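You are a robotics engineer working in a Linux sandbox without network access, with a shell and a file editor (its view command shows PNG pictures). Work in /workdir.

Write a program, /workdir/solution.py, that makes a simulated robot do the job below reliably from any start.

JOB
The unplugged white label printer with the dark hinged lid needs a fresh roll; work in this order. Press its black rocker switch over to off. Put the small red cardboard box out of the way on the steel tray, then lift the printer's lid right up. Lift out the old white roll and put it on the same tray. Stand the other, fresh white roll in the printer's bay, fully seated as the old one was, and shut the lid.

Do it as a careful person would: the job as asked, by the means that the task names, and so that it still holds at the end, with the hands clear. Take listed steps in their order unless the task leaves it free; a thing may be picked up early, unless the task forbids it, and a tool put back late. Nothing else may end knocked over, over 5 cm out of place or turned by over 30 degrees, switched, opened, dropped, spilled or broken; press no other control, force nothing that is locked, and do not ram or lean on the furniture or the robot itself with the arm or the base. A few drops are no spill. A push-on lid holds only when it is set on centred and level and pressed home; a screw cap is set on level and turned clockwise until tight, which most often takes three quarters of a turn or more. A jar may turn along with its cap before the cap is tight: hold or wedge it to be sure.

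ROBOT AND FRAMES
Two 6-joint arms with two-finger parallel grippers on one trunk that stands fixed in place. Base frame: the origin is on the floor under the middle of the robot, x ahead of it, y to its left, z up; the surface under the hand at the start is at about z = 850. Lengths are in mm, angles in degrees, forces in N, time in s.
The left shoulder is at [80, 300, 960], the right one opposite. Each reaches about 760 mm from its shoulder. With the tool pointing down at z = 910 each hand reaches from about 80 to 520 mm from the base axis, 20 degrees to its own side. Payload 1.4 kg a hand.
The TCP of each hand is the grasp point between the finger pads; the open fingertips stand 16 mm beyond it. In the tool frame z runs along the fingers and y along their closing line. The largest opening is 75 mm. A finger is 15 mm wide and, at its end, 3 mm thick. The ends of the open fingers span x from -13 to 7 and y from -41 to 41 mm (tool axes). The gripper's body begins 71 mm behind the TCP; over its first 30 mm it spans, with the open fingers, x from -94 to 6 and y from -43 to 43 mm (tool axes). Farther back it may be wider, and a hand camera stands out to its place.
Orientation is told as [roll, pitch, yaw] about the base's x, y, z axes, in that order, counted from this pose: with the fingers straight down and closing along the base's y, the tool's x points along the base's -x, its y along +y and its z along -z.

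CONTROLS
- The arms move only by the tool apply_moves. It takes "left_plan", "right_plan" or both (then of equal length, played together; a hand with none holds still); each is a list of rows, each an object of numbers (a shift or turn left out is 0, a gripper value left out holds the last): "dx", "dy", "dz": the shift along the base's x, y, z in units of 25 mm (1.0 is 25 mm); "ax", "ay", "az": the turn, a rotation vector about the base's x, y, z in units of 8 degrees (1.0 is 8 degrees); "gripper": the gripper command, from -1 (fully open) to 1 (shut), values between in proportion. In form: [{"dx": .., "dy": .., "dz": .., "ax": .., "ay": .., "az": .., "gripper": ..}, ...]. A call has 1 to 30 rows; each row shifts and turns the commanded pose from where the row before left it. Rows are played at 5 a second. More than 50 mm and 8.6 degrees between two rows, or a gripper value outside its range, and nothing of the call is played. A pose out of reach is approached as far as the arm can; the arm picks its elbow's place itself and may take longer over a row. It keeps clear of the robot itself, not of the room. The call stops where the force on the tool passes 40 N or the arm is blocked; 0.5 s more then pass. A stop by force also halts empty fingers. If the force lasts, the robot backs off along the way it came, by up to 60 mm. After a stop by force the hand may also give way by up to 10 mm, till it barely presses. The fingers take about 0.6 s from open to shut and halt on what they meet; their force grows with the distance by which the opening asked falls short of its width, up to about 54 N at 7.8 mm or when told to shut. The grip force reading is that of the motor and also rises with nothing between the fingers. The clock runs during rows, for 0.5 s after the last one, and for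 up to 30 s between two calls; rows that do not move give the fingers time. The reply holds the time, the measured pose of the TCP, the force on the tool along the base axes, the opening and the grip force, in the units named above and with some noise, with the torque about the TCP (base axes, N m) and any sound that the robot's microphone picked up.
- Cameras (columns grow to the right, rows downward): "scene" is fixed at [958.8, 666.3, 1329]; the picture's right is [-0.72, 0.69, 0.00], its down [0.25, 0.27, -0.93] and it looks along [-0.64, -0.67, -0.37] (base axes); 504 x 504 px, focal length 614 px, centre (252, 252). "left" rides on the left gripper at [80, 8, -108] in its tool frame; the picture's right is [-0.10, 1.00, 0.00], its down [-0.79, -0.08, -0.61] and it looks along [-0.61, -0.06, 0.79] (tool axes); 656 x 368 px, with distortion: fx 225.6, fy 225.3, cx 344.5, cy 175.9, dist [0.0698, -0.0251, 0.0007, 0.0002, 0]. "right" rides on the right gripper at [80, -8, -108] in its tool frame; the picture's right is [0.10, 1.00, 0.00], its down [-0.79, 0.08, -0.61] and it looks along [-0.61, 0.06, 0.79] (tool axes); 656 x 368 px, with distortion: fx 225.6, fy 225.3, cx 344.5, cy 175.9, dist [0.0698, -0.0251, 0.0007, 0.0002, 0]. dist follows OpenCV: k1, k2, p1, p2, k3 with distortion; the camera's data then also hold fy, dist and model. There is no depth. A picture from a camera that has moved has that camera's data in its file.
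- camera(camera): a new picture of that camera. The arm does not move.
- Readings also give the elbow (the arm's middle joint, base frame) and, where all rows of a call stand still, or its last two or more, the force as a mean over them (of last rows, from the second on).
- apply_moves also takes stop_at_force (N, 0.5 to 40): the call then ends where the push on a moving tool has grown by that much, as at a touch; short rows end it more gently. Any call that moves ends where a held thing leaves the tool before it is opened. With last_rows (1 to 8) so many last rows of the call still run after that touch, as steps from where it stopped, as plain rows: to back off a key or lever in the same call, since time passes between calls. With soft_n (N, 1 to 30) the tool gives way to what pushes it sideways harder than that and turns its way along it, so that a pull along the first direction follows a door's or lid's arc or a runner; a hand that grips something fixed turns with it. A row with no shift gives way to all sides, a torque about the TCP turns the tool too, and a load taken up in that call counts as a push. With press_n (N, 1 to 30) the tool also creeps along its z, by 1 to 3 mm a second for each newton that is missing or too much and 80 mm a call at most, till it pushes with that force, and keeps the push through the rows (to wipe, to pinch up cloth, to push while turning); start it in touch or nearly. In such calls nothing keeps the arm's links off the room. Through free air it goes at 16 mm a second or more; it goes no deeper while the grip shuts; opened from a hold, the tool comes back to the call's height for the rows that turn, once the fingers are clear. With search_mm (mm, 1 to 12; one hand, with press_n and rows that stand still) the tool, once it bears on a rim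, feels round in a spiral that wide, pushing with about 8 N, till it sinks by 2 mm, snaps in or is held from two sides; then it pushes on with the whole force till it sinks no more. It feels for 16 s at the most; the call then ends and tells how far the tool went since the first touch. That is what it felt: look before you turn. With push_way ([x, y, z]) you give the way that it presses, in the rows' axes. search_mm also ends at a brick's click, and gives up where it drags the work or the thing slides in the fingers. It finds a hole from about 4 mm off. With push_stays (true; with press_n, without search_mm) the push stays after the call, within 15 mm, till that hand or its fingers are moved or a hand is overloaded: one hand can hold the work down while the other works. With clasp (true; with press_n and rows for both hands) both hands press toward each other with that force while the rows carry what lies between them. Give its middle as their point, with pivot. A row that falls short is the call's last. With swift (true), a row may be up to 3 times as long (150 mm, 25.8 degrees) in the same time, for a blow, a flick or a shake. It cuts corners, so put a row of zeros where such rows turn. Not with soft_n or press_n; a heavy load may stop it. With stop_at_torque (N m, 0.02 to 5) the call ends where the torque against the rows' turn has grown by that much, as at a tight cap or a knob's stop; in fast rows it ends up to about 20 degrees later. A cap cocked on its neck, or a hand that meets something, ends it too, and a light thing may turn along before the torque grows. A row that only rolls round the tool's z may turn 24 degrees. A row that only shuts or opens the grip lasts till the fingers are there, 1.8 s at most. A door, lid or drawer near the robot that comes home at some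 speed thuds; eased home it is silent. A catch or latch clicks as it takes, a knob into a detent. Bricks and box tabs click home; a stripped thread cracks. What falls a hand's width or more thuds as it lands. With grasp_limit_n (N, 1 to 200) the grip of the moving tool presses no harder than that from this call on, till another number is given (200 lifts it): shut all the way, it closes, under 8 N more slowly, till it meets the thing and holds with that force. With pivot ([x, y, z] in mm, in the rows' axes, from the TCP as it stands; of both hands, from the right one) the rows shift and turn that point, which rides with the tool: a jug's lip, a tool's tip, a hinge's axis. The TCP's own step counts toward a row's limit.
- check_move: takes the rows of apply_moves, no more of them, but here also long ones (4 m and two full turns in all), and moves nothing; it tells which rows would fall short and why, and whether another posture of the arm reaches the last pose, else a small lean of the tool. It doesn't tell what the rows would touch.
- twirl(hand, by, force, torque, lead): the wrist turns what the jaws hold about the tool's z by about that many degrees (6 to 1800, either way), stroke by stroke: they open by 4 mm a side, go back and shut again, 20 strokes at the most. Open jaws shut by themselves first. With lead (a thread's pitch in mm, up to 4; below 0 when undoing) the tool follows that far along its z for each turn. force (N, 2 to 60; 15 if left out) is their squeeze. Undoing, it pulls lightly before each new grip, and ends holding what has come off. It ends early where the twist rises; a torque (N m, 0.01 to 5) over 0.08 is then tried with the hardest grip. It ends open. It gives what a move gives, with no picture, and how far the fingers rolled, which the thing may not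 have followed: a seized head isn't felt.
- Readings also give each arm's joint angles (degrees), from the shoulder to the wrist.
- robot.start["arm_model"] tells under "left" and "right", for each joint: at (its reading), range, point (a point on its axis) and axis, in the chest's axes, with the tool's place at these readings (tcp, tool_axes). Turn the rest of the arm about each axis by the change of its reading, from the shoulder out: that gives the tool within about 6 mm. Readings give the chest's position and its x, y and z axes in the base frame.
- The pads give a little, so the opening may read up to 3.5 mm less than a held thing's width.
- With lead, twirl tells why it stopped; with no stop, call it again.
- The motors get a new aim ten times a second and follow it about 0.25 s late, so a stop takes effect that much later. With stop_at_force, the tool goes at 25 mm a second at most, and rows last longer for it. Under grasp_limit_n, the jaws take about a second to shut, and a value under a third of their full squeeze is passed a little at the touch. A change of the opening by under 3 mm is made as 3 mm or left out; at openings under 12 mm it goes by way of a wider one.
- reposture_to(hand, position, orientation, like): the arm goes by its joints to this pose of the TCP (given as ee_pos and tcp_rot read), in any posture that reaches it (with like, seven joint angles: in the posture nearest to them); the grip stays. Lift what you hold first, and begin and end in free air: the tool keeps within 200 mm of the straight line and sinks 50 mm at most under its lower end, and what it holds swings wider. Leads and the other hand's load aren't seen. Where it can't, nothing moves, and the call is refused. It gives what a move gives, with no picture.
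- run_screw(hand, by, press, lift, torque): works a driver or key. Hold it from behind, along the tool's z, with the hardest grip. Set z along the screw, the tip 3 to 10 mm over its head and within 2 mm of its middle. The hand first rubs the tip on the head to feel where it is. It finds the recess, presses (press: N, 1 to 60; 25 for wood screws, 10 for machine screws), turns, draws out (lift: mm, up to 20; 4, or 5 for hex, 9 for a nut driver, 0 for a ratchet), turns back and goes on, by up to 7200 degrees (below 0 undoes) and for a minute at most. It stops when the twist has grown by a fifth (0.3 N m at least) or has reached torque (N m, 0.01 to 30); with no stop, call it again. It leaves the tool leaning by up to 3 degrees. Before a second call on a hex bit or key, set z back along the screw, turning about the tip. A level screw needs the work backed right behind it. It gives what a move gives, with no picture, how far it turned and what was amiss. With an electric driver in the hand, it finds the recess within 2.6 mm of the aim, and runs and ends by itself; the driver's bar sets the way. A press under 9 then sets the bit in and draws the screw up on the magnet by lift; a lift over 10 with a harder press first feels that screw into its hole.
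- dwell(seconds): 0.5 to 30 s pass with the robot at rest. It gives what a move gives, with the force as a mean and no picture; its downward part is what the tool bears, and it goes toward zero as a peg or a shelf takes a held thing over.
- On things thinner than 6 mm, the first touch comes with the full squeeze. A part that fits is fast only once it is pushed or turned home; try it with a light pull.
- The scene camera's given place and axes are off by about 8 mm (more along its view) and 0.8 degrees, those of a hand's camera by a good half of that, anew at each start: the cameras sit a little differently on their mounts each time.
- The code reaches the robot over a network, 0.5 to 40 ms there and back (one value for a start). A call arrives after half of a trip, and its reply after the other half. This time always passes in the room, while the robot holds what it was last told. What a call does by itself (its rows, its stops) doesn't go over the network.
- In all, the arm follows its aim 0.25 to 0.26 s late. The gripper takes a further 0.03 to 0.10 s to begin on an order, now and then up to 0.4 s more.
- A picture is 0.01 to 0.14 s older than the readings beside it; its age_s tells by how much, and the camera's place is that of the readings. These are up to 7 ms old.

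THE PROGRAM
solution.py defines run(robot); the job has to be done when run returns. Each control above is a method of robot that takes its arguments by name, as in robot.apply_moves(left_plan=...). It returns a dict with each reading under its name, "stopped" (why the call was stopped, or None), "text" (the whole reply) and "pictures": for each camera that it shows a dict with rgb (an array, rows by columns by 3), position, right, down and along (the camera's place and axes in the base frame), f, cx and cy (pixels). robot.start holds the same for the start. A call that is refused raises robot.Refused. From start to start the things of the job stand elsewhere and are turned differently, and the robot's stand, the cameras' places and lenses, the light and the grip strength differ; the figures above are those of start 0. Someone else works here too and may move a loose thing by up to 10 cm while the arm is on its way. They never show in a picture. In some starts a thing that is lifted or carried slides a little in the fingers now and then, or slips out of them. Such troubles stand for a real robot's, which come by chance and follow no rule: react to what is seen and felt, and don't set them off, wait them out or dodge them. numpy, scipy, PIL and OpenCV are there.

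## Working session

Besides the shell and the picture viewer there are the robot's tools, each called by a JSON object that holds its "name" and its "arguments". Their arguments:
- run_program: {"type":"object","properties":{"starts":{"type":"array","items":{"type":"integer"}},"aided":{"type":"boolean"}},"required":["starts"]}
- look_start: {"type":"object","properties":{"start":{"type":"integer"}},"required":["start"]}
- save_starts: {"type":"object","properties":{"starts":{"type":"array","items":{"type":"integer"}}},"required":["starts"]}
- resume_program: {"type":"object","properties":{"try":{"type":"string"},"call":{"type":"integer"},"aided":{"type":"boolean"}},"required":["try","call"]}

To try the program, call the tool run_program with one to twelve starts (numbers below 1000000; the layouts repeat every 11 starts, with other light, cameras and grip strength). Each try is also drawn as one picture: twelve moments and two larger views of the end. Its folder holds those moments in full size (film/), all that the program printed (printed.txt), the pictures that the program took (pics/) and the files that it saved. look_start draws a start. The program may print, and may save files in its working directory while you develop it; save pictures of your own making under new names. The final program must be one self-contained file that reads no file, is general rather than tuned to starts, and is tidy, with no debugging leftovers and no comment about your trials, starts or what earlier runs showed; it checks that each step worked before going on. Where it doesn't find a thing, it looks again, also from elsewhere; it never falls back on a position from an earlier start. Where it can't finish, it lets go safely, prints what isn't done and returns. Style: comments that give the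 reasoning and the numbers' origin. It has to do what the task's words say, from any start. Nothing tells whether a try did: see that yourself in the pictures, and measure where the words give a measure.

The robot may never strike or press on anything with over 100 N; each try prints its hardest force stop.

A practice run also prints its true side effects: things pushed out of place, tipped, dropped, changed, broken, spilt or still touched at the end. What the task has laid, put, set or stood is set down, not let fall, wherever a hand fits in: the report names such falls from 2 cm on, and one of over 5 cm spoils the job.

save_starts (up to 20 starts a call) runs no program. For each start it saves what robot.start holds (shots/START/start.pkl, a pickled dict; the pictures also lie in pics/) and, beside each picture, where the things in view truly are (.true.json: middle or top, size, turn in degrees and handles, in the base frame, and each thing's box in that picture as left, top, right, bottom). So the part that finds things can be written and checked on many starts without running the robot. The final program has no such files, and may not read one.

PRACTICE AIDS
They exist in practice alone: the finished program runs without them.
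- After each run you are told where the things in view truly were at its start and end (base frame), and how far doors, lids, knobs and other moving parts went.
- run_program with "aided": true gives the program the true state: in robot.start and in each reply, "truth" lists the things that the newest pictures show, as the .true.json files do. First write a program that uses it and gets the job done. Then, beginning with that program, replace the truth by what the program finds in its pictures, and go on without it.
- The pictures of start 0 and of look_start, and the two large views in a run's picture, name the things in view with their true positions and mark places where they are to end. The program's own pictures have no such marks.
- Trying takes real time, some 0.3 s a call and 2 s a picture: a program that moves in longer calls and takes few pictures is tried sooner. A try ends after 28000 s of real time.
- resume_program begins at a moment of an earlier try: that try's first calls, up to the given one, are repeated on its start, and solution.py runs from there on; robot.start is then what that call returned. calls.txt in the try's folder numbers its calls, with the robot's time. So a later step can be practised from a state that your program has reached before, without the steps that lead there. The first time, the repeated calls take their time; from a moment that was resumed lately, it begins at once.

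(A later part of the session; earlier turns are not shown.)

```bash
cd /workdir && sed -n 420,860p solution.py
```

```text
            moved = np.r_[gap(prior, T)[1], centre - at(prior, local)]
            step = np.zeros(6)
            for scale in reach * np.array([0.6, 0.4, 0.3, 0.3]):
                # Neighbouring points err alike, so each counts as 1.5 px of noise.
                weight = strength / (1 + ((offset - slopes @ step) / scale) ** 2) ** 2 / 1.5 ** 2
                self.info = slopes.T @ (slopes * weight[:, None])
                step = np.linalg.solve(self.info + stiffness, slopes.T @ (weight * offset) - stiffness @ moved)
            T = shift(step[3:]) @ about(step[:3], centre) @ T
        found = (abs(offset - slopes @ step) < 1.2) * np.clip(2 * strength - 0.3, 0, 1)
        self.pose, self.match, self.count, self.share = T, found.mean(), found.sum(), lines[0].share
        self.missed, self.moved = len(found) - self.count, moved + step


# ---------------------------------------------------------------------------
# The arms.
# ---------------------------------------------------------------------------
# Link lengths as robot.start["arm_model"] gives them: the first axis, the
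# shoulder 20 mm out from it, upper arm, forearm (cranked by 13.76 degrees),
# the wrist's link and the TCP as seen from the wrist's middle.
ROOT, SHOULDER, UPPER, FORE, CRANK, WRIST = np.array([60, 300, 960.0]), 20.0, 264.0, 252.25, 13.76, 74.18
TCP = np.array([44.0, 0, 166.1])
LOWEST, HIGHEST = np.array([-148, -88, 2, -88, 2, -118]), np.array([173, 118, 175, 88, 178, 118])
DOWN = np.diag([-1.0, 1, -1])


class Trouble(Exception):
    """A step cannot be finished."""


def aimed(heading, tilt, roll=0.0):
    """The tool's axes when it leans from straight down toward a heading."""
    return turn(Z * heading) @ turn(-Y * tilt) @ DOWN @ turn(Z * roll)


def forward(side, q):
    steps = ((ROOT * (1, side, 1), -side * q[0] * Z), (SHOULDER * X, q[1] * Y), (UPPER * Z, (q[2] - CRANK) * Y),
             (FORE * Z, (q[3] + CRANK) * Y), (WRIST * Z, -side * (q[4] - 90) * X), (0 * Z, -side * q[5] * Z))
    T = np.eye(4)
    for (offset, _), rot in zip(steps, turn([vec for _, vec in steps])):
        T = T @ pose(rot, offset)
    return T @ shift(TCP)


def inverse(side, T):
    """Joint angles for poses (elbow up), and by how many mm each is in reach."""
    x, z = T[..., :3, 0], T[..., :3, 2]
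    wrist = T[..., :3, 3] - T[..., :3, :3] @ TCP - ROOT * (1, side, 1)
    heading = np.arctan2(wrist[..., 1], wrist[..., 0])
    out = np.stack([np.cos(heading), np.sin(heading), 0 * heading], -1)
    lean = np.arcsin(np.clip((z * np.cross(Z, out)).sum(-1), -1, 1))
    pitch = np.arctan2((z * out).sum(-1), z[..., 2]) % (2 * np.pi)
    far = norm(wrist[..., :2], axis=-1) - SHOULDER - WRIST * np.sin(pitch)
    high = wrist[..., 2] - WRIST * np.cos(pitch)
    span = np.hypot(far, high)
    bend = np.arccos(np.clip((span ** 2 - UPPER ** 2 - FORE ** 2) / (2 * UPPER * FORE), -1, 1))
    lift = np.arctan2(far, high) - np.arctan2(FORE * np.sin(bend), UPPER + FORE * np.cos(bend))
    elbow = bend + np.radians(CRANK)
    unrolled = out * np.cos(pitch)[..., None] - Z * np.sin(pitch)[..., None]
    roll = np.arctan2((np.cross(unrolled, x) * z).sum(-1), (unrolled * x).sum(-1))
    q = np.stack([-side * heading, lift, elbow, pitch - lift - elbow, np.pi / 2 + side * lean, -side * roll], -1)
    return np.degrees(q), UPPER + FORE - span


class Arm:
    """One arm, steered by its true pose.

    Each joint sticks until its aim leads it by about `band` degrees, and its
    load shifts that by `bias`. The lead is added to every aim, and both
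    figures are learnt from how far the joint stops short in free air.
    `error` (six joint offsets, a turn and a shift of the stand) leads from the
    readings to the true pose; World keeps it up to date."""

    BACKLASH = 0.14   # the first joint's link trails its motor by this many degrees

    def __init__(self, robot, name):
        self.robot, self.name, self.side = robot, name, 1 if name == "left" else -1
        self.error = np.zeros(12)
        self.motors, self.slack, self.travelled = None, 0.0, 0.0
        self.read(robot.start)
        self.sent, self.way = forward(self.side, self.q), np.zeros(6)
        self.bias, self.band = np.zeros(6), np.array([0.36, 0.57, 0.58, 0.45, 0.35, 0.3])
        self.doubt = np.tile(np.diag([0.5, 0.12]) ** 2, (6, 1, 1))
        self.mount = np.eye(4)              # the camera in the tool's frame
        self.load, self.hold = None, None   # the thing in the hand, and the tool in that thing's frame
        # It looks over the bench from home, and leaves the other arm the whole of it from aside.
        self.home = pose(aimed(0, 15), (350, 300 * self.side, 1030))
        self.aside = about(Z * 45 * self.side, ROOT * (1, self.side, 1)) @ self.home

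    def read(self, reply):
        motors = np.delete(reply[self.name + "_joint angles"], 2)   # the third reading is a dummy
        if self.motors is not None:
            self.slack = np.clip(self.slack + self.motors[0] - motors[0], -self.BACKLASH, self.BACKLASH)
            self.travelled += norm(motors - self.motors)
        self.motors, self.q = motors, motors + self.slack * np.eye(6)[0]
        self.width = reply[self.name + "_gripper_width"]
        self.reply = reply

    def stand(self, error):
        return shift(error[9:]) @ about(error[6:9], ROOT * (1, self.side, 1))

    def pose_at(self, q, error=None):
        error = self.error if error is None else error
        return self.stand(error) @ forward(self.side, q + error[:6])

    @property
    def pose(self):
        return self.pose_at(self.q)

    def joints(self, poses):
        return inverse(self.side, inv(self.stand(self.error)) @ poses)[0] - self.error[:6]

    def ease(self, poses):
        """1 for poses well within reach and joint ranges, below 0 for those
        too near the limits for the aim to lead (8 mm, 3 degrees). A twisted
        wrist costs a little."""
        q, spare = inverse(self.side, inv(self.stand(self.error)) @ poses)
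        play = np.minimum(q - self.error[:6] - LOWEST, HIGHEST - q + self.error[:6]).min(-1)
        twist = abs(q[..., 4] - 90) + abs(q[..., 5]) / 2
        return np.minimum(np.minimum((spare - 8) / 25, (play - 3) / 10), 1) * (1 - twist / 1000)

    def send(self, rows, **options):
        """Plays rows; tells whether they ran to their end."""
        for first in range(0, len(rows), 30):
            self.read(self.robot.apply_moves(**{self.name + "_plan": rows[first:first + 30]}, **options))
            if self.reply["stopped"] or "out of reach" in self.reply["text"]:
                self.sent, self.way = forward(self.side, self.q), np.zeros(6)
                self.doubt[:, 0, 0] += 0.7 ** 2
                return False
        return True

    def play(self, path, width=None, free=True, **options):
        """Runs through joint angles, one row each."""
        rows, last = [], self.q
        for q in path:
            self.way = np.clip(self.way + (q - last) / 0.04, -1, 1)
            aim = forward(self.side, q + self.bias + self.band * self.way)
            d, w = gap(self.sent, aim)
            parts = int(max(norm(d) / 48, norm(w) / 8.4)) + 1   # a row's limits
            row = dict(zip(("dx", "dy", "dz", "ax", "ay", "az"), map(float, np.r_[d / 25, w / 8] / parts)))
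            rows += [row if width is None else {**row, "gripper": float(1 - 2 * width / OPEN)}] * parts
            self.sent, last = aim, q
        start = self.q
        done = self.send(rows + [{"dx": 0.0}], **options)
        if done and free and abs(last - self.q).max() < 4:   # more than that is not friction
            self.learn(last - self.q, abs(last - start))
        return done

    def learn(self, short, moved):
        """A Kalman step for the bias and band of each joint that was driven."""
        self.doubt[:, 0, 0] += 0.05 ** 2 + 0.03 ** 2 * moved
        for j in np.flatnonzero(abs(self.way) == 1):
            h = np.array([1, self.way[j]])
            gain = self.doubt[j] @ h / (h @ self.doubt[j] @ h + 0.07 ** 2)
            self.bias[j] = np.clip(self.bias[j] + gain[0] * short[j], -3, 3)
            self.band[j] = np.clip(self.band[j] + gain[1] * short[j], 0.1, 1.1)
            self.doubt[j] -= np.outer(gain, h @ self.doubt[j])

    def line(self, goal, step=12.0, **options):
        """Goes straight to a pose, `step` mm a row at most."""
        start = self.pose
        d, w = gap(start, goal)
        path = [blend(start, goal, t) for t in pacing(max(norm(d), 4 * norm(w)), step)]
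        return self.play(self.joints(np.array(path)), **options)

    def settle(self, goal, within=1.2):
        """Takes out what is left of the way to a pose in free air."""
        for _ in range(6):
            if norm(gap(self.pose, goal)[0]) < within:
                break
            self.line(goal, 6)
        return norm(gap(self.pose, goal)[0])

    def relax(self):
        """Takes the lead off the aim, so that the hand neither presses nor creeps."""
        self.way[:] = 0
        self.play([self.q], free=False)

    def lower(self, goal):
        """Steps down till the hand stays behind its aim, as it does on meeting
        something (1 mm is about 1 N), and tells how far over the goal that was."""
        for height in (18, 10, 5, 2, -1, -4, -7, -10, -13, -16, -19):
            moved = self.line(shift(height * Z) @ goal, 5, free=False)
            above = at(self.pose)[2] - at(goal)[2]
            if not moved or above - height > 2.5 + np.clip(above, 0, 6):
                break
        self.relax()
        return above

    def grip(self, width, **options):
        return self.send([{"gripper": float(1 - 2 * width / OPEN)}], **options)


def pacing(length, step):
    """Shares of a way for rows that start and end gently."""
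    rows = int(np.ceil(length / step * np.pi / 2)) or 1
    return (1 - np.cos(np.pi * np.arange(1, rows + 1) / rows)) / 2


# ---------------------------------------------------------------------------
# The world: where the printer is and where the cameras truly are.
# ---------------------------------------------------------------------------
def guesses(views, shape, poses, motions, blur):
    """Each pose after the motion that suits it best, the best poses first."""
    found = []
    for T in poses:
        lines = outlines(views, shape, T, 6)
        if lines:
            scores = sum(line.scores(motions, blur) * min(1, 0.5 + line.share) for line in lines)
            found.append((scores.max(), motions[scores.argmax()] @ T))
    return [T for _, T in sorted(found, key=lambda pair: -pair[0])]


def search(view, shape, poses, motions, blur, sigma, best=2, prior=None):
    """Fits a shape from the best few guesses and returns the best fit, or None."""
    fits = [Fit([view], shape, T, sigma, prior=prior) for T in guesses([view], shape, poses, motions, blur)[:best]]
    return max(fits, key=lambda fit: fit.match, default=None)


def slides(reach, step, axes=(X, Y)):
    span = np.arange(-reach, reach + 0.1, step)
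    return np.array([shift(d) for d in grid(span, span) @ np.array(axes)])


def balance(view):
    """Gains for R, G and B that take out a camera's cast, which is up to a
    tenth. They give the bench, the greenest large thing in view, its usual colour."""
    spots = grid(range(450, 651, 10), range(-500, 501, 10), (BENCH,))
    colours = view.colours(spots[view.sees(spots)]) + 1
    colours = colours[np.argsort(colours[:, 0] / colours[:, 1])[:len(colours) // 3]]
    return np.clip((1, 0.97, 0.49) / np.median(colours / colours[:, :1], 0), 0.8, 1.25)


class World:
    """A Kalman filter over the printer's place (x, y, yaw), the scene camera's
    error and both arms' errors. Every picture that shows the printer tells
    where its camera is relative to it, and so where the fingers are."""

    # How far an arm's joints (degrees) and stand (degrees, mm) may be off. Together
    # they make the stated 2 to 6 degrees at the hand; the scene camera's 0.8 degrees and 8 mm are stated too.
    ARM_DOUBT = np.array([0.7, 1.3, 1.3, 1.9, 1.5, 2.2, 0.3, 0.8, 0.3, 5, 3, 2.5])

    def __init__(self, robot, arms, things):
        self.robot, self.arms = robot, arms
        self.state = np.zeros(33)
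        self.slots = {"scene": slice(3, 9), "left": slice(9, 21), "right": slice(21, 33)}
        self.cov = np.diag(np.r_[30, 30, 10, [0.8] * 3, [8] * 3, self.ARM_DOUBT, self.ARM_DOUBT] ** 2)
        self.known, self.lid, self.tray, self.things, self.balances = False, 0.0, None, things, {}
        for arm in arms:
            arm.error = self.state[self.slots[arm.name]]
            self.find_mount(arm, View(robot.start["pictures"][arm.name]))

    def find_mount(self, arm, view):
        """The camera may sit a centimetre off its given place on the hand; the
        outline of the open fingers in its picture tells where it is."""
        view.pose = inv(forward(arm.side, arm.motors)) @ view.given
        shape, span = gripper(min(arm.width, OPEN)), np.arange(-13.5, 14, 1.5)
        shifts = np.array([shift(d) for d in grid(span, span, span)])
        rough = shifts[Outline(view, shape, np.eye(4)).scores(shifts, 2).argmax()]
        fit = Fit([view], shape, rough, [0.3] * 3 + [4] * 3, at(view.pose), np.eye(4))
        arm.mount = inv(fit.pose) @ view.pose if fit.match > 0.6 else view.pose

    def printer_at(self, state):
        return level((state[0], state[1], BENCH), state[2])

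    @property
    def printer(self):
        return self.printer_at(self.state)

    def ground(self, points):
        """The height at which a thing rests with its middle over each point."""
        x, y, _ = at(inv(self.printer), points).T
        heights = np.where((abs(x) < 62) & (abs(y) < 107), np.interp(y, (-105, -48.4), (20.6, DECK)), 0)
        if self.tray is not None:
            heights[inside(self.tray, points, TRAY_HALF)] = TRAY_FLOOR
        tops = [(52, LID_TOP)] if self.lid < 10 else [(40, BAY_RIM), (24, BAY[2])]
        for half, height in tops:
            heights[inside(self.printer @ shift(BAY), points, half)] = height
        return BENCH + heights

    def loose(self, but=None):
        """The loose things as obstacles, where they were last seen or put."""
        return [part for thing in self.things if thing is not but and not thing.lost and thing.pose is not None
                for part in plain(thing.shape[:1], thing.pose)]

    def fixed(self):
        return plain([BODY, HEAD, WELL, PRINT_KEY, SWITCH, CORD], self.printer) if self.known else []

    def screens(self):
        """What may hide a loose thing."""
        printer = plain(self.printer_shape(), self.printer) if self.known else []
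        return printer + ([] if self.tray is None else plain(TRAY_WALLS, self.tray))

    def obstacles(self, but=None):
        return self.screens() + (plain([CORD], self.printer) if self.known else []) + self.loose(but)

    def look(self, arm=None):
        """A new picture from a hand's camera or the scene's, with its true pose."""
        name = arm.name if arm else "scene"
        view, slot = View(self.robot.camera(camera=name)["pictures"][name]), self.slots[name]
        if arm:
            # The errors drift with the posture: 0.15 degrees over 50 of travel.
            drift = np.diag(np.r_[[0.15] * 6, [0] * 3, [0.4] * 3] ** 2)
            self.cov[slot, slot] += drift * (arm.travelled / 50 + 0.05)
            arm.travelled, view.pose = 0.0, arm.mount
            view.cover(gripper(arm.width))
            if arm.load:
                arm.load.pose = arm.pose @ inv(arm.hold)
            view.place = lambda state, q=arm.q: arm.pose_at(q, state[slot]) @ arm.mount
        else:
            view.place = lambda state: shift(state[slot][3:]) @ about(state[slot][:3], at(view.given)) @ view.given
        view.pose = view.place(self.state)
        if name not in self.balances:
            self.balances[name] = balance(view)
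        view.rgb *= self.balances[name]
        view.others = self.loose()
        view.anchored = (self.known and self.register(view)) or (self.find_printer(view) and self.register(view))
        view.sway = 2.0 if view.anchored else 5.0   # how far off, in mm, the camera's height may be
        view.others = []
        return view

    def printer_shape(self):
        return PRINTER + plain(LID, swung(self.lid))

    def register(self, view):
        """Updates the filter from the printer's outline in a picture."""
        P, eye, shape = self.printer, at(view.pose), self.printer_shape()
        slopes = np.zeros((6, len(self.state)))
        for i, nudge in enumerate(np.eye(len(self.state)) * 0.01):
            motion = view.pose @ inv(view.place(self.state + nudge)) @ self.printer_at(self.state + nudge) @ inv(P)
            slopes[:, i] = np.r_[rotvec(motion[:3, :3]), at(motion, eye) - eye] / 0.01
        spread = slopes @ self.cov @ slopes.T + np.diag([0.05] * 3 + [0.3] * 3) ** 2
        line = Outline(view, shape, P, 7)
        if len(line.points) < 15:
            return False
        reach = np.clip(3 * np.sqrt(np.diag(spread)[:3].max()), 1.5, 8)
        span = np.linspace(-reach, reach, 15)
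        pans = np.array([about(w, eye) for w in grid(span, span, span[::2]) @ view.pose[:3, :3].T])
        # The filter can be too sure of itself: a fit that may go three times as far wins if it is clearly better.
        fits = [(Fit([view], shape, T, scale * spread, eye, P), scale)
                for T in (P, pans[line.scores(pans, 2.5).argmax()] @ P) for scale in (1, 9)]
        fit, scale = max(fits, key=lambda pair: pair[0].match - 0.01 * pair[1])
        if fit.match < 0.65 or fit.count < 30 or fit.moved @ inv(spread) @ fit.moved > 60:
            return False
        gain = self.cov @ slopes.T @ inv(spread)
        self.state += gain @ fit.moved
        self.cov -= gain @ (spread - inv(fit.info + inv(scale * spread))) @ gain.T
        view.pose, self.known = view.place(self.state), True
        return True

    def find_printer(self, view):
        """Looks for the printer anywhere in a picture, by its blue print head."""
        red, green, blue = view.rgb.transpose(2, 0, 1)
        head, fits = HEAD.corners.mean(0), []
        for blob in view.blobs((blue > 1.1 * red + 4) & (blue > 0.92 * green) & (blue > 30), 12)[:4]:
            spot = view.on_level([blob.mean(0)], BENCH + head[2])[0]
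            if 250 < spot[0] < 800 and abs(spot[1]) < 550:
                poses = [level(spot, yaw) @ shift(-head) for yaw in range(0, 360, 10)]
                fits.append(search(view, self.printer_shape(), poses, slides(24, 4), 3, [2.5, 2.5, 8, 15, 15, 8], 3))
        fit = max(filter(None, fits), key=lambda fit: fit.match * min(fit.count, 90), default=None)
        if fit is None or fit.match < 0.72 or fit.count < 70:
            return False
        self.state[:3] = *at(fit.pose)[:2], yaw_of(fit.pose)
        self.cov[:3], self.cov[:, :3] = 0, 0
        self.cov[:3, :3] = np.diag([25, 25, 6.0]) ** 2
        return True


# ---------------------------------------------------------------------------
# Finding the loose things and the state of the printer's parts.
# Colours are told by their ratios, which the light changes little: green over
# red is about 0.3 on the box, 0.6 on a roll's core, 0.75 on the steel tray,
# 0.85 on white and 0.97 on the bench.
# ---------------------------------------------------------------------------
def ratios(rgb):
    return rgb[..., 1] / (rgb[..., 0] + 1), rgb[..., 2] / (rgb[..., 0] + 1)


def is_red(rgb):
    return (ratios(rgb)[0] < 0.47) & (rgb[..., 0] > 45)


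def is_brown(rgb):
    green, blue = ratios(rgb)
    return (green > 0.48) & (green < 0.71) & (blue < 0.34) & (rgb[..., 0] > 45)


def ring(radius, z, n=12):
    angles = np.arange(n) * 2 * np.pi / n
    return np.c_[radius * np.cos(angles), radius * np.sin(angles), np.full(n, z)]


def resting_spots(world, view, pixel, rise):
    """Where a pixel's ray runs `rise` mm over a surface that a thing can rest on."""
    heights = BENCH + np.array([0, TRAY_FLOOR, DECK, BAY[2], LID_TOP])
    spots = np.array([view.on_level([pixel], height + rise)[0] - Z * rise for height in heights])
    return spots[(abs(world.ground(spots) - heights) < 0.5) & inside(shift(550 * X), spots, (250, 650))]


def overlap(view, solid, pixels):
    """Intersection over union of a solid's visible silhouette and the hull of some pixels."""
    masks = np.zeros((2, *view.open.shape), np.uint8)
    for mask, points in zip(masks, (np.rint(view.project(solid.corners)), pixels)):
        cv2.fillConvexPoly(mask, cv2.convexHull(points.astype(np.int32)), 1)
    masks &= view.open
    return masks.all(0).sum() / masks.any(0).sum()


def best_of(fits):
    """The best fit as a list, which is empty if there is none."""
    return sorted(filter(None, fits), key=lambda fit: -fit.match)[:1]


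def see_boxes(world, view):
    """Fits of the box on the red patches of a picture."""
    mask = cv2.morphologyEx(is_red(view.rgb).astype(np.uint8), cv2.MORPH_CLOSE, np.ones((5, 5)))
    found = []
    for blob in view.blobs(mask, 40)[:6]:
        hull, fits = cv2.convexHull(blob)[:, 0], []
        rays = view.rays(hull)
        for spot in resting_spots(world, view, hull.mean(0), 9):
            # The box is 35 to 80 mm across, whichever way it is seen.
            if 28 < norm(rays[:, None] - rays, axis=-1).max() * norm(spot - at(view.pose)) < 130:
                poses = [level(spot, yaw) for yaw in range(0, 180, 10)]
                fits.append(search(view, BOX, poses, slides(24, 3), 2, [1, 1, 8, 8, 8, view.sway], 3))
        found += best_of(fit for fit in fits if fit and fit.match > 0.68 and fit.count > 14 and fit.share > 0.5
                         and overlap(view, BOX[0].moved(fit.pose), hull) > (0.55 if fit.match > 0.85 else 0.72))
    return found


def see_rolls(world, view):
    """Fits of a roll on the brown patches that have a core's size and a white ring."""
    found = []
    for blob in view.blobs(is_brown(view.rgb), 12)[:40]:
        fits = []
        for spot in resting_spots(world, view, blob.mean(0), ROLL_HEIGHT):
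            T = level(spot)
            # What seems to stand on the lid is the old roll, seen through it.
            highest = min(BENCH + LID_TOP - 5, at(view.pose)[2] - ROLL_HEIGHT)
            if spot[2] >= highest or overlap(view, ROLL[1].moved(T), blob) < 0.5:
                continue
            around = at(T, ring(20, ROLL_HEIGHT))
```

```bash
cd /workdir && sed -n 860,1290p solution.py
```

```text
            around = at(T, ring(20, ROLL_HEIGHT))
            around = view.colours(around[view.sees(around)])
            core = view.rgb[blob[:, 1], blob[:, 0]].mean(0)
            if len(around) >= 4 and (around[:, 2] > 1.5 * core[2]).mean() > 0.7:
                fits.append(search(view, ROLL, [T], slides(9, 1.5), 1.5, [1, 1, 1, 6, 6, view.sway]))
        found += best_of(fit for fit in fits if fit and fit.match > 0.45 and fit.count > 12)
    return found


def patches(views, spots, tint):
    """How much each spot stands out in a tint from what lies 40 mm round it;
    that is beyond the box and a roll, however they lie."""
    def tone(view, radius):
        pixels = view.project(spots[:, None] + ring(radius, 0, 16)[:, :2] @ crosswise(spots - at(view.pose)))
        return view.tones(tint, 1.5, pixels)[0]

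    scores = []
    for view in views:
        middle = np.mean([tone(view, radius) for radius in (4, 9, 14)], (0, 2))
        scores.append((np.clip((middle[:, None] - tone(view, 40)) / 4, -0.3, 1).mean(1) - 0.3) * view.sees(spots))
    return np.mean(scores, 0)


def see_fallen(world, views, thing):
    """The pose of a thing that may lie any way up and on anything, or None. One
    picture allows many such poses, so each is fitted to several at once."""
    last, shape = at(world.printer if thing.pose is None else thing.pose), thing.shape
    for view in views:
        view.others = world.screens() + world.loose()
    # Where it seems to stand as usual, less evidence is asked for.
    starts = [(fit.pose, 1, 0) for view in views for fit in thing.see(world, view)]
    spots = grid(range(320, 780, 9), range(-600, 601, 9), thing.middle[2] + np.array([4, 24, 44]))
    scores = -spots[:, 2] / 400
    spots[:, 2] += world.ground(spots)
    scores += patches(views, spots, shape[0].tint) - norm(spots - last, axis=1) / 1000
    span = np.arange(-15, 16, 5)
    motions = np.array([shift(d) for d in grid(span, span, span)])
    for other in world.loose():
        scores[other.depth(spots) < 20] = -np.inf
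    for _ in range(3):
        spot = spots[scores.argmax()]
        scores[norm(spots - spot, axis=1) < 30] = -np.inf
        poses = [T @ thing.leaning(*lean) for lean in thing.tumbles for T in turns(spot, 20)]
        starts += [(T, 12, 40) for T in guesses(views, shape, poses, motions, 2)[:6]]
    best = (0, None)
    for T, lean, asked in starts:
        T = Fit(views, shape, T, [lean, lean, 12, 15, 15, 10], at(T, thing.middle), reaches=(7, 5, 4, 3, 2, 2)).pose
        if all(other.depth(at(T, thing.middle)) > 0 for other in world.loose()):
            # Each picture may be off a little. Seven tenths or more of a true outline are found.
            fits = [Fit([view], shape, T, [1, 1, 1, 1.5, 1.5, 1.5], reaches=(3, 2)) for view in views]
            evidence = sum(fit.count - fit.missed for fit in fits) - asked - norm(at(T) - last) / 6
            best = max(best, (evidence, T), key=lambda pair: pair[0])
    return best[1]


def free_spots(world, views, near):
    """The few spots, near a point and the robot, that have 55 mm of bare bench all round."""
    spots = grid(range(390, 541, 15), range(-480, 481, 60), (BENCH,))
    points = (spots[:, None] + np.vstack([ring(55, 0, 16), ring(30, 0, 8), 0 * Z])).reshape(-1, 3)
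    votes = sum(view.sees(points) * np.sign(ratios(view.colours(points))[0] - 0.9) for view in views)
    spots = spots[(votes > 0).reshape(len(spots), -1).all(1)]
    spots = spots[np.unique(spots[:, 1], return_index=True)[1]]
    return spots[np.argsort(norm(spots - near, axis=1))[:5]]


def see_rocker(world, view):
    """The rocker's angle, +7 when on and -7 when off, or None if it cannot be told.

    Its O and I lie 12 mm apart; seen from the side, the one that stands
    higher seems shifted across the rocker."""
    F, across = world.printer @ PANEL, []
    eye = at(inv(F), at(view.pose)) - ROCKER
    for up in (-6, 6):
        patch = ROCKER + grid(np.arange(-4.5, 4.6, 0.5), np.arange(-4, 4.1, 0.5) + up, (0,))
        light = view.colours(at(F, patch))[:, 0]
        if not view.sees(at(F, patch)).all() or np.ptp(light) < 30 or abs(eye[0]) < 0.4 * eye[2]:
            return None
        weight = np.maximum(light - (light.min() + light.max()) / 2, 0)
        across.append(weight @ patch[:, 0] / weight.sum())
    return np.degrees((across[0] - across[1]) * eye[2] / eye[0] / 12)


def see_tray(world, views):
    """The tray's best score (up to 2) and pose.

    The pictures are laid onto the plane of its rim. There the tray is a
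    rectangle that is not green, with green bench round it."""
    cell, xs, ys = 4, np.arange(240, 860, 4), np.arange(-700, 700, 4)
    spots, votes = grid(xs, ys, (BENCH + TRAY_RIM,)), 0
    for view in views:
        view.others = plain(world.printer_shape() + [CORD], world.printer) + world.loose()
        votes = votes + view.sees(spots) * np.clip((0.87 - ratios(view.colours(spots))[0]) / 0.05, -1, 1)
        view.others = []
    votes = np.clip(votes, -1, 1).reshape(len(xs), len(ys)).astype(np.float32)
    span = np.arange(-180, 181, cell)
    best = (-np.inf, None)
    for yaw in range(0, 180, 3):
        beyond = (abs(at(inv(level((0, 0, 0), yaw)), grid(span, span, (0,)))[:, :2]) - TRAY_HALF).max(1)
        floor, rim, bench = beyond < -16, (beyond < 0) & (beyond >= -16), (beyond >= 0) & (beyond < 16)
        kernel = 0.5 * floor / floor.sum() + 0.5 * rim / rim.sum() - bench / bench.sum()
        kernel = kernel.reshape(len(span), -1).astype(np.float32)
        scores = cv2.filter2D(votes, -1, kernel, borderType=cv2.BORDER_CONSTANT)
        scores[(xs < 380) | (xs > 700)] = -2   # off the bench, or out of reach
        i, j = np.unravel_index(scores.argmax(), scores.shape)
        best = max(best, (scores[i, j], level((xs[i], ys[j], BENCH), yaw)), key=lambda pair: pair[0])
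    return best


def tray_stays(world, view):
    """Whether a picture shows no bench within the tray's rim. Up to 7 of these
    points look green when it is in place, 17 or more when it is 40 mm off."""
    points = at(world.tray, grid(range(-75, 76, 10), range(-115, 116, 10), (TRAY_RIM,)))
    view.others = plain(world.printer_shape(), world.printer) + world.loose()
    green, view.others = ratios(view.colours(points[view.sees(points)]))[0] > 0.9, []
    return green.sum() < 15


def see_lid(world, view):
    """The lid's angle whose outline lies best on a picture's edges, and that score."""
    view.others, eye = plain(PRINTER, world.printer) + world.loose(), at(view.pose)
    dark = plain([WELL, HEAD], world.printer)

    def score(angle, blur):
        line = Outline(view, LID, world.printer @ swung(angle))
        if not len(line.points):
            return 0
        # The smoky lid darkens what is light, but has no edge against the printer's dark parts.
        behind = eye + 2000 * view.rays(line.pixels + 2 * line.normals)
        clear = ~np.any([part.hides(eye, behind) for part in dark], 0)
        return line.scores(np.eye(4)[None], blur, clear)[0] * min(1, clear.sum() / 30) if clear.any() else 0

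    rough = max(range(0, 101, 4), key=lambda angle: score(angle, 2.5))
    angle = max(np.clip(rough + np.arange(-4, 5), -2, LID_OPEN + 4), key=lambda angle: score(angle, 1.2))
    best, view.others = score(angle, 1.2), []
    return float(angle), best


class Thing:
    """A loose thing of the job, and how it is held.

    Upright, it looks the same after a turn by `symmetry`; the fingers then stay
    `foot` over its base. It is raised by `lift` before it moves sideways. It can
    also be held `along` to either side of its middle, and `tumbles` are rough
    leans (about x, then y) for all the ways it can lie. `pose` is where it was
    last seen or put; it is `lost` when it may have come to lie anyhow."""

    NEAR = 130.0   # someone may move it by up to 100 mm
    SPARE = 16.0   # the fingers open by this much beyond its width

    def __init__(self, name, shape, see, symmetry, squeeze, foot, lift, along, tumbles):
        self.name, self.shape, self.see, self.symmetry = name, shape, see, symmetry
        self.squeeze, self.foot, self.lift, self.along, self.tumbles = squeeze, foot, lift, along, tumbles
        self.middle, self.width = shape[0].corners.mean(0), self.across(Y)
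        self.expect(None)

    def across(self, direction):
        return np.ptp(self.shape[0].corners @ direction)

    @property
    def opening(self):
        return min(self.width + self.SPARE, OPEN)

    @property
    def askew(self):
        return self.pose is not None and self.pose[2, 2] < 0.99   # by 8 degrees or more

    def expect(self, T, lost=False):
        self.pose, self.lost, self.blur = T, lost, np.inf

    def found(self, T):
        """Takes the pose in which it has come to lie; a roll's y axis is made level."""
        if self.symmetry < 90:
            y = crosswise(T[:3, 2])[0]
            T = pose(np.c_[np.cross(y, T[:3, 2]), y, T[:3, 2]], at(T))
        self.expect(T)
        if not self.askew:
            self.expect(level(at(T, self.middle) - self.middle, yaw_of(T)))

    def update(self, fit, view):
        """Takes a fit's pose, unless a better picture has told much the same."""
        sight = at(view.pose) - at(fit.pose, 2 * self.middle)
        blur = 0.006 * view.sway * norm(sight) / max(unit(sight)[2], 0.05)   # 0.7 degrees or more, along the bench
        if norm(sight) < 260 or blur < 1.2 * self.blur or norm(at(fit.pose) - at(self.pose)) > blur + self.blur:
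            # Of the turns that look alike, the one nearest to the last is kept.
            last, alike = 0 if self.pose is None else yaw_of(self.pose), self.symmetry
            upright = level(at(fit.pose), last + (yaw_of(fit.pose) - last + alike / 2) % alike - alike / 2)
            self.pose, self.blur = fit.pose if self.askew else upright, blur

    def track(self, view):
        """Its fit near its last place, or None. This also works where it is partly hidden or seen from the side."""
        lean = 3 if self.askew else 1
        fit = search(view, self.shape, [self.pose], slides(12, 1.5, crosswise(at(self.pose) - at(view.pose))), 1.5,
                     [lean, lean, 4, 5, 5, view.sway], prior=self.pose)
        return fit if fit and fit.match > 0.78 and fit.count > 15 else None

    def doubt(self, fit):
        """Below 1 if a fit can be this thing: the farther off, the better it has to match."""
        distance = self.NEAR if self.pose is None else norm(at(fit.pose) - at(self.pose))
        return np.inf if distance > self.NEAR else 1 - fit.match + 0.5 * distance / self.NEAR

    def alike(self, T):
        """The poses in which it is the same as at the upright pose T."""
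        return np.array([T @ level(0 * Z, yaw) for yaw in range(0, 360, self.symmetry)])

    def leaning(self, about_x, about_y):
        """Its pose when it leans like this, with its middle at the origin."""
        return pose(turn(Y * about_y) @ turn(X * about_x)) @ shift(-self.middle)

    def resting(self, *lean):
        T = self.leaning(*lean)
        return shift(-Z * at(T, self.shape[0].corners)[:, 2].min()) @ T

    def grasp(self, tilt):
        """The tool in the upright thing's frame; the pads bear 6 mm beyond the TCP."""
        rot = aimed(0, tilt)
        return pose(rot, (-6 * rot[0, 2], 0, self.foot - tip_corners(rot)[:, 2].min()))

    def grasps(self, line):
        """Tools in its frame that come from above, as it lies, and close along
        a line of its own; and how far each is off its middle."""
        down, tools, off = unit(line * (self.pose[2, :3] @ line) - self.pose[2, :3]), [], []
        slides = (0,) if abs(self.along @ line) > 1 else (-1, 0, 1)
        for sign, tilt, slide, rise in grid((1, -1), range(-60, 61, 8), slides, (0, 6)):
            z, pads = turn(line * tilt) @ down, slide * self.along - rise * down
            tools.append(pose(np.c_[np.cross(sign * line, z), sign * line, z], self.middle + pads - 6 * z))
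            off.append(norm(pads))
        return np.array(tools), np.array(off)


def red_box():
    # Card dents, so it is held lightly.
    return Thing("red box", BOX, see_boxes, symmetry=180, squeeze=15, foot=4, lift=20,
                 along=22 * X, tumbles=grid(range(0, 180, 45), range(0, 90, 27)))


def label_roll(name):
    # The bay is 21 mm deep, so a roll is held by its upper half.
    return Thing(name, ROLL, see_rolls, symmetry=5, squeeze=25, foot=25.5, lift=32,
                 along=10 * Z, tumbles=grid((0,), range(0, 181, 30)))


def notice(world, view):
    """Updates the loose things that a picture shows, and returns them."""
    astray = [arm.load for arm in world.arms] + [thing for thing in world.things if thing.lost]
    view.others = world.screens()
    tracks = {thing: thing.track(view) for thing in world.things if thing.pose is not None}
    seen = {thing: fit for thing, fit in tracks.items() if fit and thing.askew}
    for see in (see_boxes, see_rolls):
        kin = [thing for thing in world.things if thing.see is see]
        # A camera less than 11 degrees over a thing's top cannot tell by itself how far off that is.
        fits = [fit for fit in see(world, view) if unit(at(view.pose) - at(fit.pose, 2 * kin[0].middle))[2] > 0.19]
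        fits += filter(None, map(tracks.get, kin))
        while fits and kin:
            fit, thing = min(itertools.product(fits, kin), key=lambda pair: pair[1].doubt(pair[0]))
            if thing.doubt(fit) > 1:
                break
            fits = [other for other in fits if norm(at(other.pose) - at(fit.pose)) > 45]
            kin.remove(thing)
            if not thing.askew:
                seen[thing] = fit
    view.others, seen = [], {thing: fit for thing, fit in seen.items() if thing not in astray}
    for thing, fit in seen.items():
        thing.update(fit, view)
    return list(seen)


def see_load(arm, view):
    """The fit of the held thing, which may have slid along the pads or swung about their closing line."""
    axes, pads = arm.pose[:3, :3], at(arm.pose, 6 * Z)
    span = np.arange(-12, 13, 2)
    motions = np.array([shift(axes @ (x, 0, z)) @ about(axes[:, 1] * swing, pads)
                        for x, z, swing in grid(span, span, (-16, -8, 0, 8, 16))])
    frame = np.kron(np.eye(2), axes)
    spread = frame @ np.diag([2, 5, 2, 4, 2, 4]) ** 2 @ frame.T
    T = arm.pose @ inv(arm.hold)
    fits = [Fit([view], arm.load.shape, T, spread), search(view, arm.load.shape, [T], motions, 1.5, spread)]
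    return fits[1] if fits[1] and fits[1].match > fits[0].match + 0.1 else fits[0]


# ---------------------------------------------------------------------------
# Ways through the room.
# ---------------------------------------------------------------------------
HOVER, CLOSE = 55.0, 20.0   # from this far back along its axis the hand takes its aim, and takes it again
CAGE, UNCAGED = 14.0, 28.0  # openings round the lid's 4 mm tab: to lead it with play, and to come and go
OVERSWING = 5.0             # that play and the arm's give make the lid trail the hand by 3 to 4 degrees


def room(poses, points, solids):
    """For each pose, the least clearance (mm) that the points (x, y, z, room
    due) have beyond their due, to the bench and the solids."""
    spots = np.einsum("...ij,mj->...mi", poses[..., :3, :3], points[:, :3]) + poses[..., None, :3, 3]
    clear = spots[..., 2] - BENCH
    for solid in solids:
        clear = np.minimum(clear, solid.depth(spots))
    return (clear - points[:, 3]).min(-1)


def legs(arm, poses, step):
    """Joint angles, one per row, that lead from the present pose through the others."""
    stops, path = [arm.q, *arm.joints(np.array(poses))], []
    for a, b in zip(stops, stops[1:]):
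        d, w = gap(arm.pose_at(a), arm.pose_at(b))
        path += [a + (b - a) * t for t in pacing(max(norm(d), 4 * norm(w), 4 * abs(b - a).max()), step)]
    return path


def travel(arm, goal, points, solids, step=32.0, **options):
    """Goes to a pose by the shortest of some ways (direct, or over points that
    lie higher and nearer to the robot) that keeps clear of the solids."""
    start = arm.pose
    ways = [[]]
    for up, back in grid((0, 25, 50, 90, 140), (0, 40, 90, 150)):
        away = shift(-back, 0, up)
        ways += [[away @ blend(start, goal, t)] for t in (0, 0.5, 1)]
        top = max(at(start)[2], at(goal)[2]) + up
        ways.append([shift(-back, 0, top - at(T)[2]) @ T for T in (start, goal)])

    def cost(way):
        """A load should stay over the bench, whose edge is toward the robot."""
        spots = np.array([at(T) for T in (start, *way, goal)])
        out = spots[[0, -1], 0].min() - spots[:, 0].min() if arm.load else 0
        return norm(np.diff(spots, axis=0), axis=1).sum() + 20 * len(way) + 4 * out

    ways.sort(key=cost)
    # A way should have 14 mm to spare, but near its ends it cannot have more than they have.
    ends, best = room(np.array([start, goal]), points, solids), (-10.0, None)
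    for way in ways:
        if way and arm.ease(np.array(way)).min() < 0:
            continue
        poses = np.array([arm.pose_at(q) for q in legs(arm, [*way, goal], 14)])
        wanted = np.full(len(poses), 14.0)
        for T, clear in zip((start, goal), ends):
            wanted = np.minimum(wanted, clear - 1.5 + 0.15 * norm(poses[:, :3, 3] - at(T), axis=1))
        spare = room(poses, points, solids) - wanted
        best = max(best, ((spare / np.clip(wanted / 14, 0.3, 1)).min(), way), key=lambda pair: pair[0])
        if best[0] >= 0:
            break
    if best[1] is None:
        raise Trouble(f"the {arm.name} hand finds no clear way")
    return arm.play(legs(arm, [*best[1], goal], step), **options)


def merit(arm, stages, points, solids):
    """Rates many runs of tool poses (stage, run, 4, 4) by reach and room:
    about 1 at best, below 0 if one of them falls short by 4 mm or more."""
    ease = arm.ease(stages).min(0)
    clear = np.full(len(ease), -1.0)
    near = np.flatnonzero(ease > -0.5)
    if len(near):
        clear[near] = np.minimum((room(stages[:, near], points, solids).min(0) + 4) / 8, 2)
    return np.minimum(ease, clear) + 0.04 * (ease + clear)


def backed(tools, back):
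    """Tool poses drawn back along their axes. A flat hand also rises over the
    last part, till its camera looks down on the thing by some 16 degrees."""
    drawn = tools @ shift(-back * Z)
    camera = (tools[..., :3, :3] @ (EYE - HOVER * Z))[..., 2]
    drawn[..., 2, 3] += np.maximum(56 - camera, 0) * max(back - CLOSE, 0) / (HOVER - CLOSE)
    return drawn


def vantage(world, arm, hover, width):
    """A pose behind a hover pose, or None. From there the camera, dipped to 10
    degrees or more, has the printer in view and tells the arm's error in much the same posture."""
    ahead = unit(hover[:3, 2] * (1, 1, 0))
    dip = max(np.degrees(np.arcsin((hover[:3, :3] @ GAZE)[2])) + 10, 0)
    dipped = about(np.cross(Z, ahead) * dip, at(hover, EYE)) @ hover
    for nearer, back in grid((0, 30, 60), (75, 110)):
        far = shift(10 * Z - back * ahead - nearer * X) @ dipped
        if merit(arm, far[None, None], hand_points(width), world.obstacles()) > 0.6:
            return far
    return None


def handling(world, arm, thing, tools):
    """The merit of tool poses for taking or leaving a thing."""
    stages = [backed(tools, back) for back in (0, CLOSE, HOVER)] + [shift(thing.lift * Z) @ tools]
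    scores = merit(arm, np.array(stages), hand_points(thing.opening), world.obstacles(thing))
    return np.where(abs(tools[:, 2, 1]) < 0.6, scores, -1.2)   # neither finger may be under the thing


def plan_move(world, thing, places, stop):
    """A plan for an upright thing, or None: an arm, a grasp, and the function
    that gives the poses to set it down in. That is `places`, unless no one grasp
    does it well and it can wait for another at `stop`, a spot on the printer."""
    targets, stops = places(), None if stop is None else world.printer @ turns(stop)
    tilts, sides = np.arange(14, 67, 4), turns(0 * Z, min(thing.symmetry, 90))
    # A grasp with under 5 mm a side to spare is the last resort.
    tight = np.array([thing.across(side[:3, 1]) > OPEN - 10 for side in sides]) * 0.9

    def table(arm, poses):
        return np.array([handling(world, arm, thing, poses @ thing.grasp(tilt)) for tilt in tilts])

    take = {arm: table(arm, thing.pose @ sides) - tight for arm in world.arms}
    leave = {arm: table(arm, targets).max(1) for arm in world.arms}
    options = [(arm, leave[arm], [None] * len(tilts)) for arm in world.arms]
    if stops is not None and max(np.minimum(take[arm].max(1), leave[arm]).max() for arm in world.arms) < 0.3:
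        rest = {arm: table(arm, stops) for arm in world.arms}
        onward = np.max([np.minimum(rest[arm], leave[arm][:, None]).max(0) for arm in world.arms], 0)
        onward = np.max([np.roll(onward, round(yaw / 360 * len(stops))) for yaw in range(0, 360, thing.symmetry)], 0)
        for arm in world.arms:
            via = np.minimum(rest[arm], onward) + 0.05 * (rest[arm] + onward) - 0.4   # a stop is a second risk
            options.append((arm, via.max(1), via.argmax(1)))
    best = (-0.2, None)
    for arm, after, turn_at_stop in options:
        first = take[arm].max(1)
        # A steeper hand sees more and sweeps less of the bench.
        scores = np.minimum(first, after) + 0.05 * (first + after) - 0.01 * np.maximum(tilts - 40, 0)
        i = scores.argmax()
        grasp = sides[take[arm][i].argmax()] @ thing.grasp(tilts[i])
        best = max(best, (scores[i], (arm, grasp, turn_at_stop[i])), key=lambda pair: pair[0])
    if best[1] is None:
        return None
    arm, grasp, i = best[1]
    return arm, grasp, places if i is None else lambda: thing.alike(world.printer @ turns(stop)[i])


def plan_rescue(world, thing, refuges):
    """Such a plan for a thing that lies askew or in a tight place. `refuges` are
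    the functions to choose from, each with what speaks against it."""
    takes = []
    for line in [Z] + [turn(Z * angle) @ Y for angle in range(0, 180, np.clip(thing.symmetry, 30, 90))]:
        if abs(thing.pose[2, :3] @ line) < 0.6:
            thing.width, (tools, off) = thing.across(line), thing.grasps(line)
            for arm in world.arms:
                scores = handling(world, arm, thing, thing.pose @ tools) - off / 200 - 0.9 * (thing.width > OPEN - 10)
                takes += [(score, arm, tool) for score, tool in zip(scores, tools) if score > -0.5]
    takes.sort(key=lambda take: -take[0])
    best = (-np.inf, None)
    for places, against in refuges:
```

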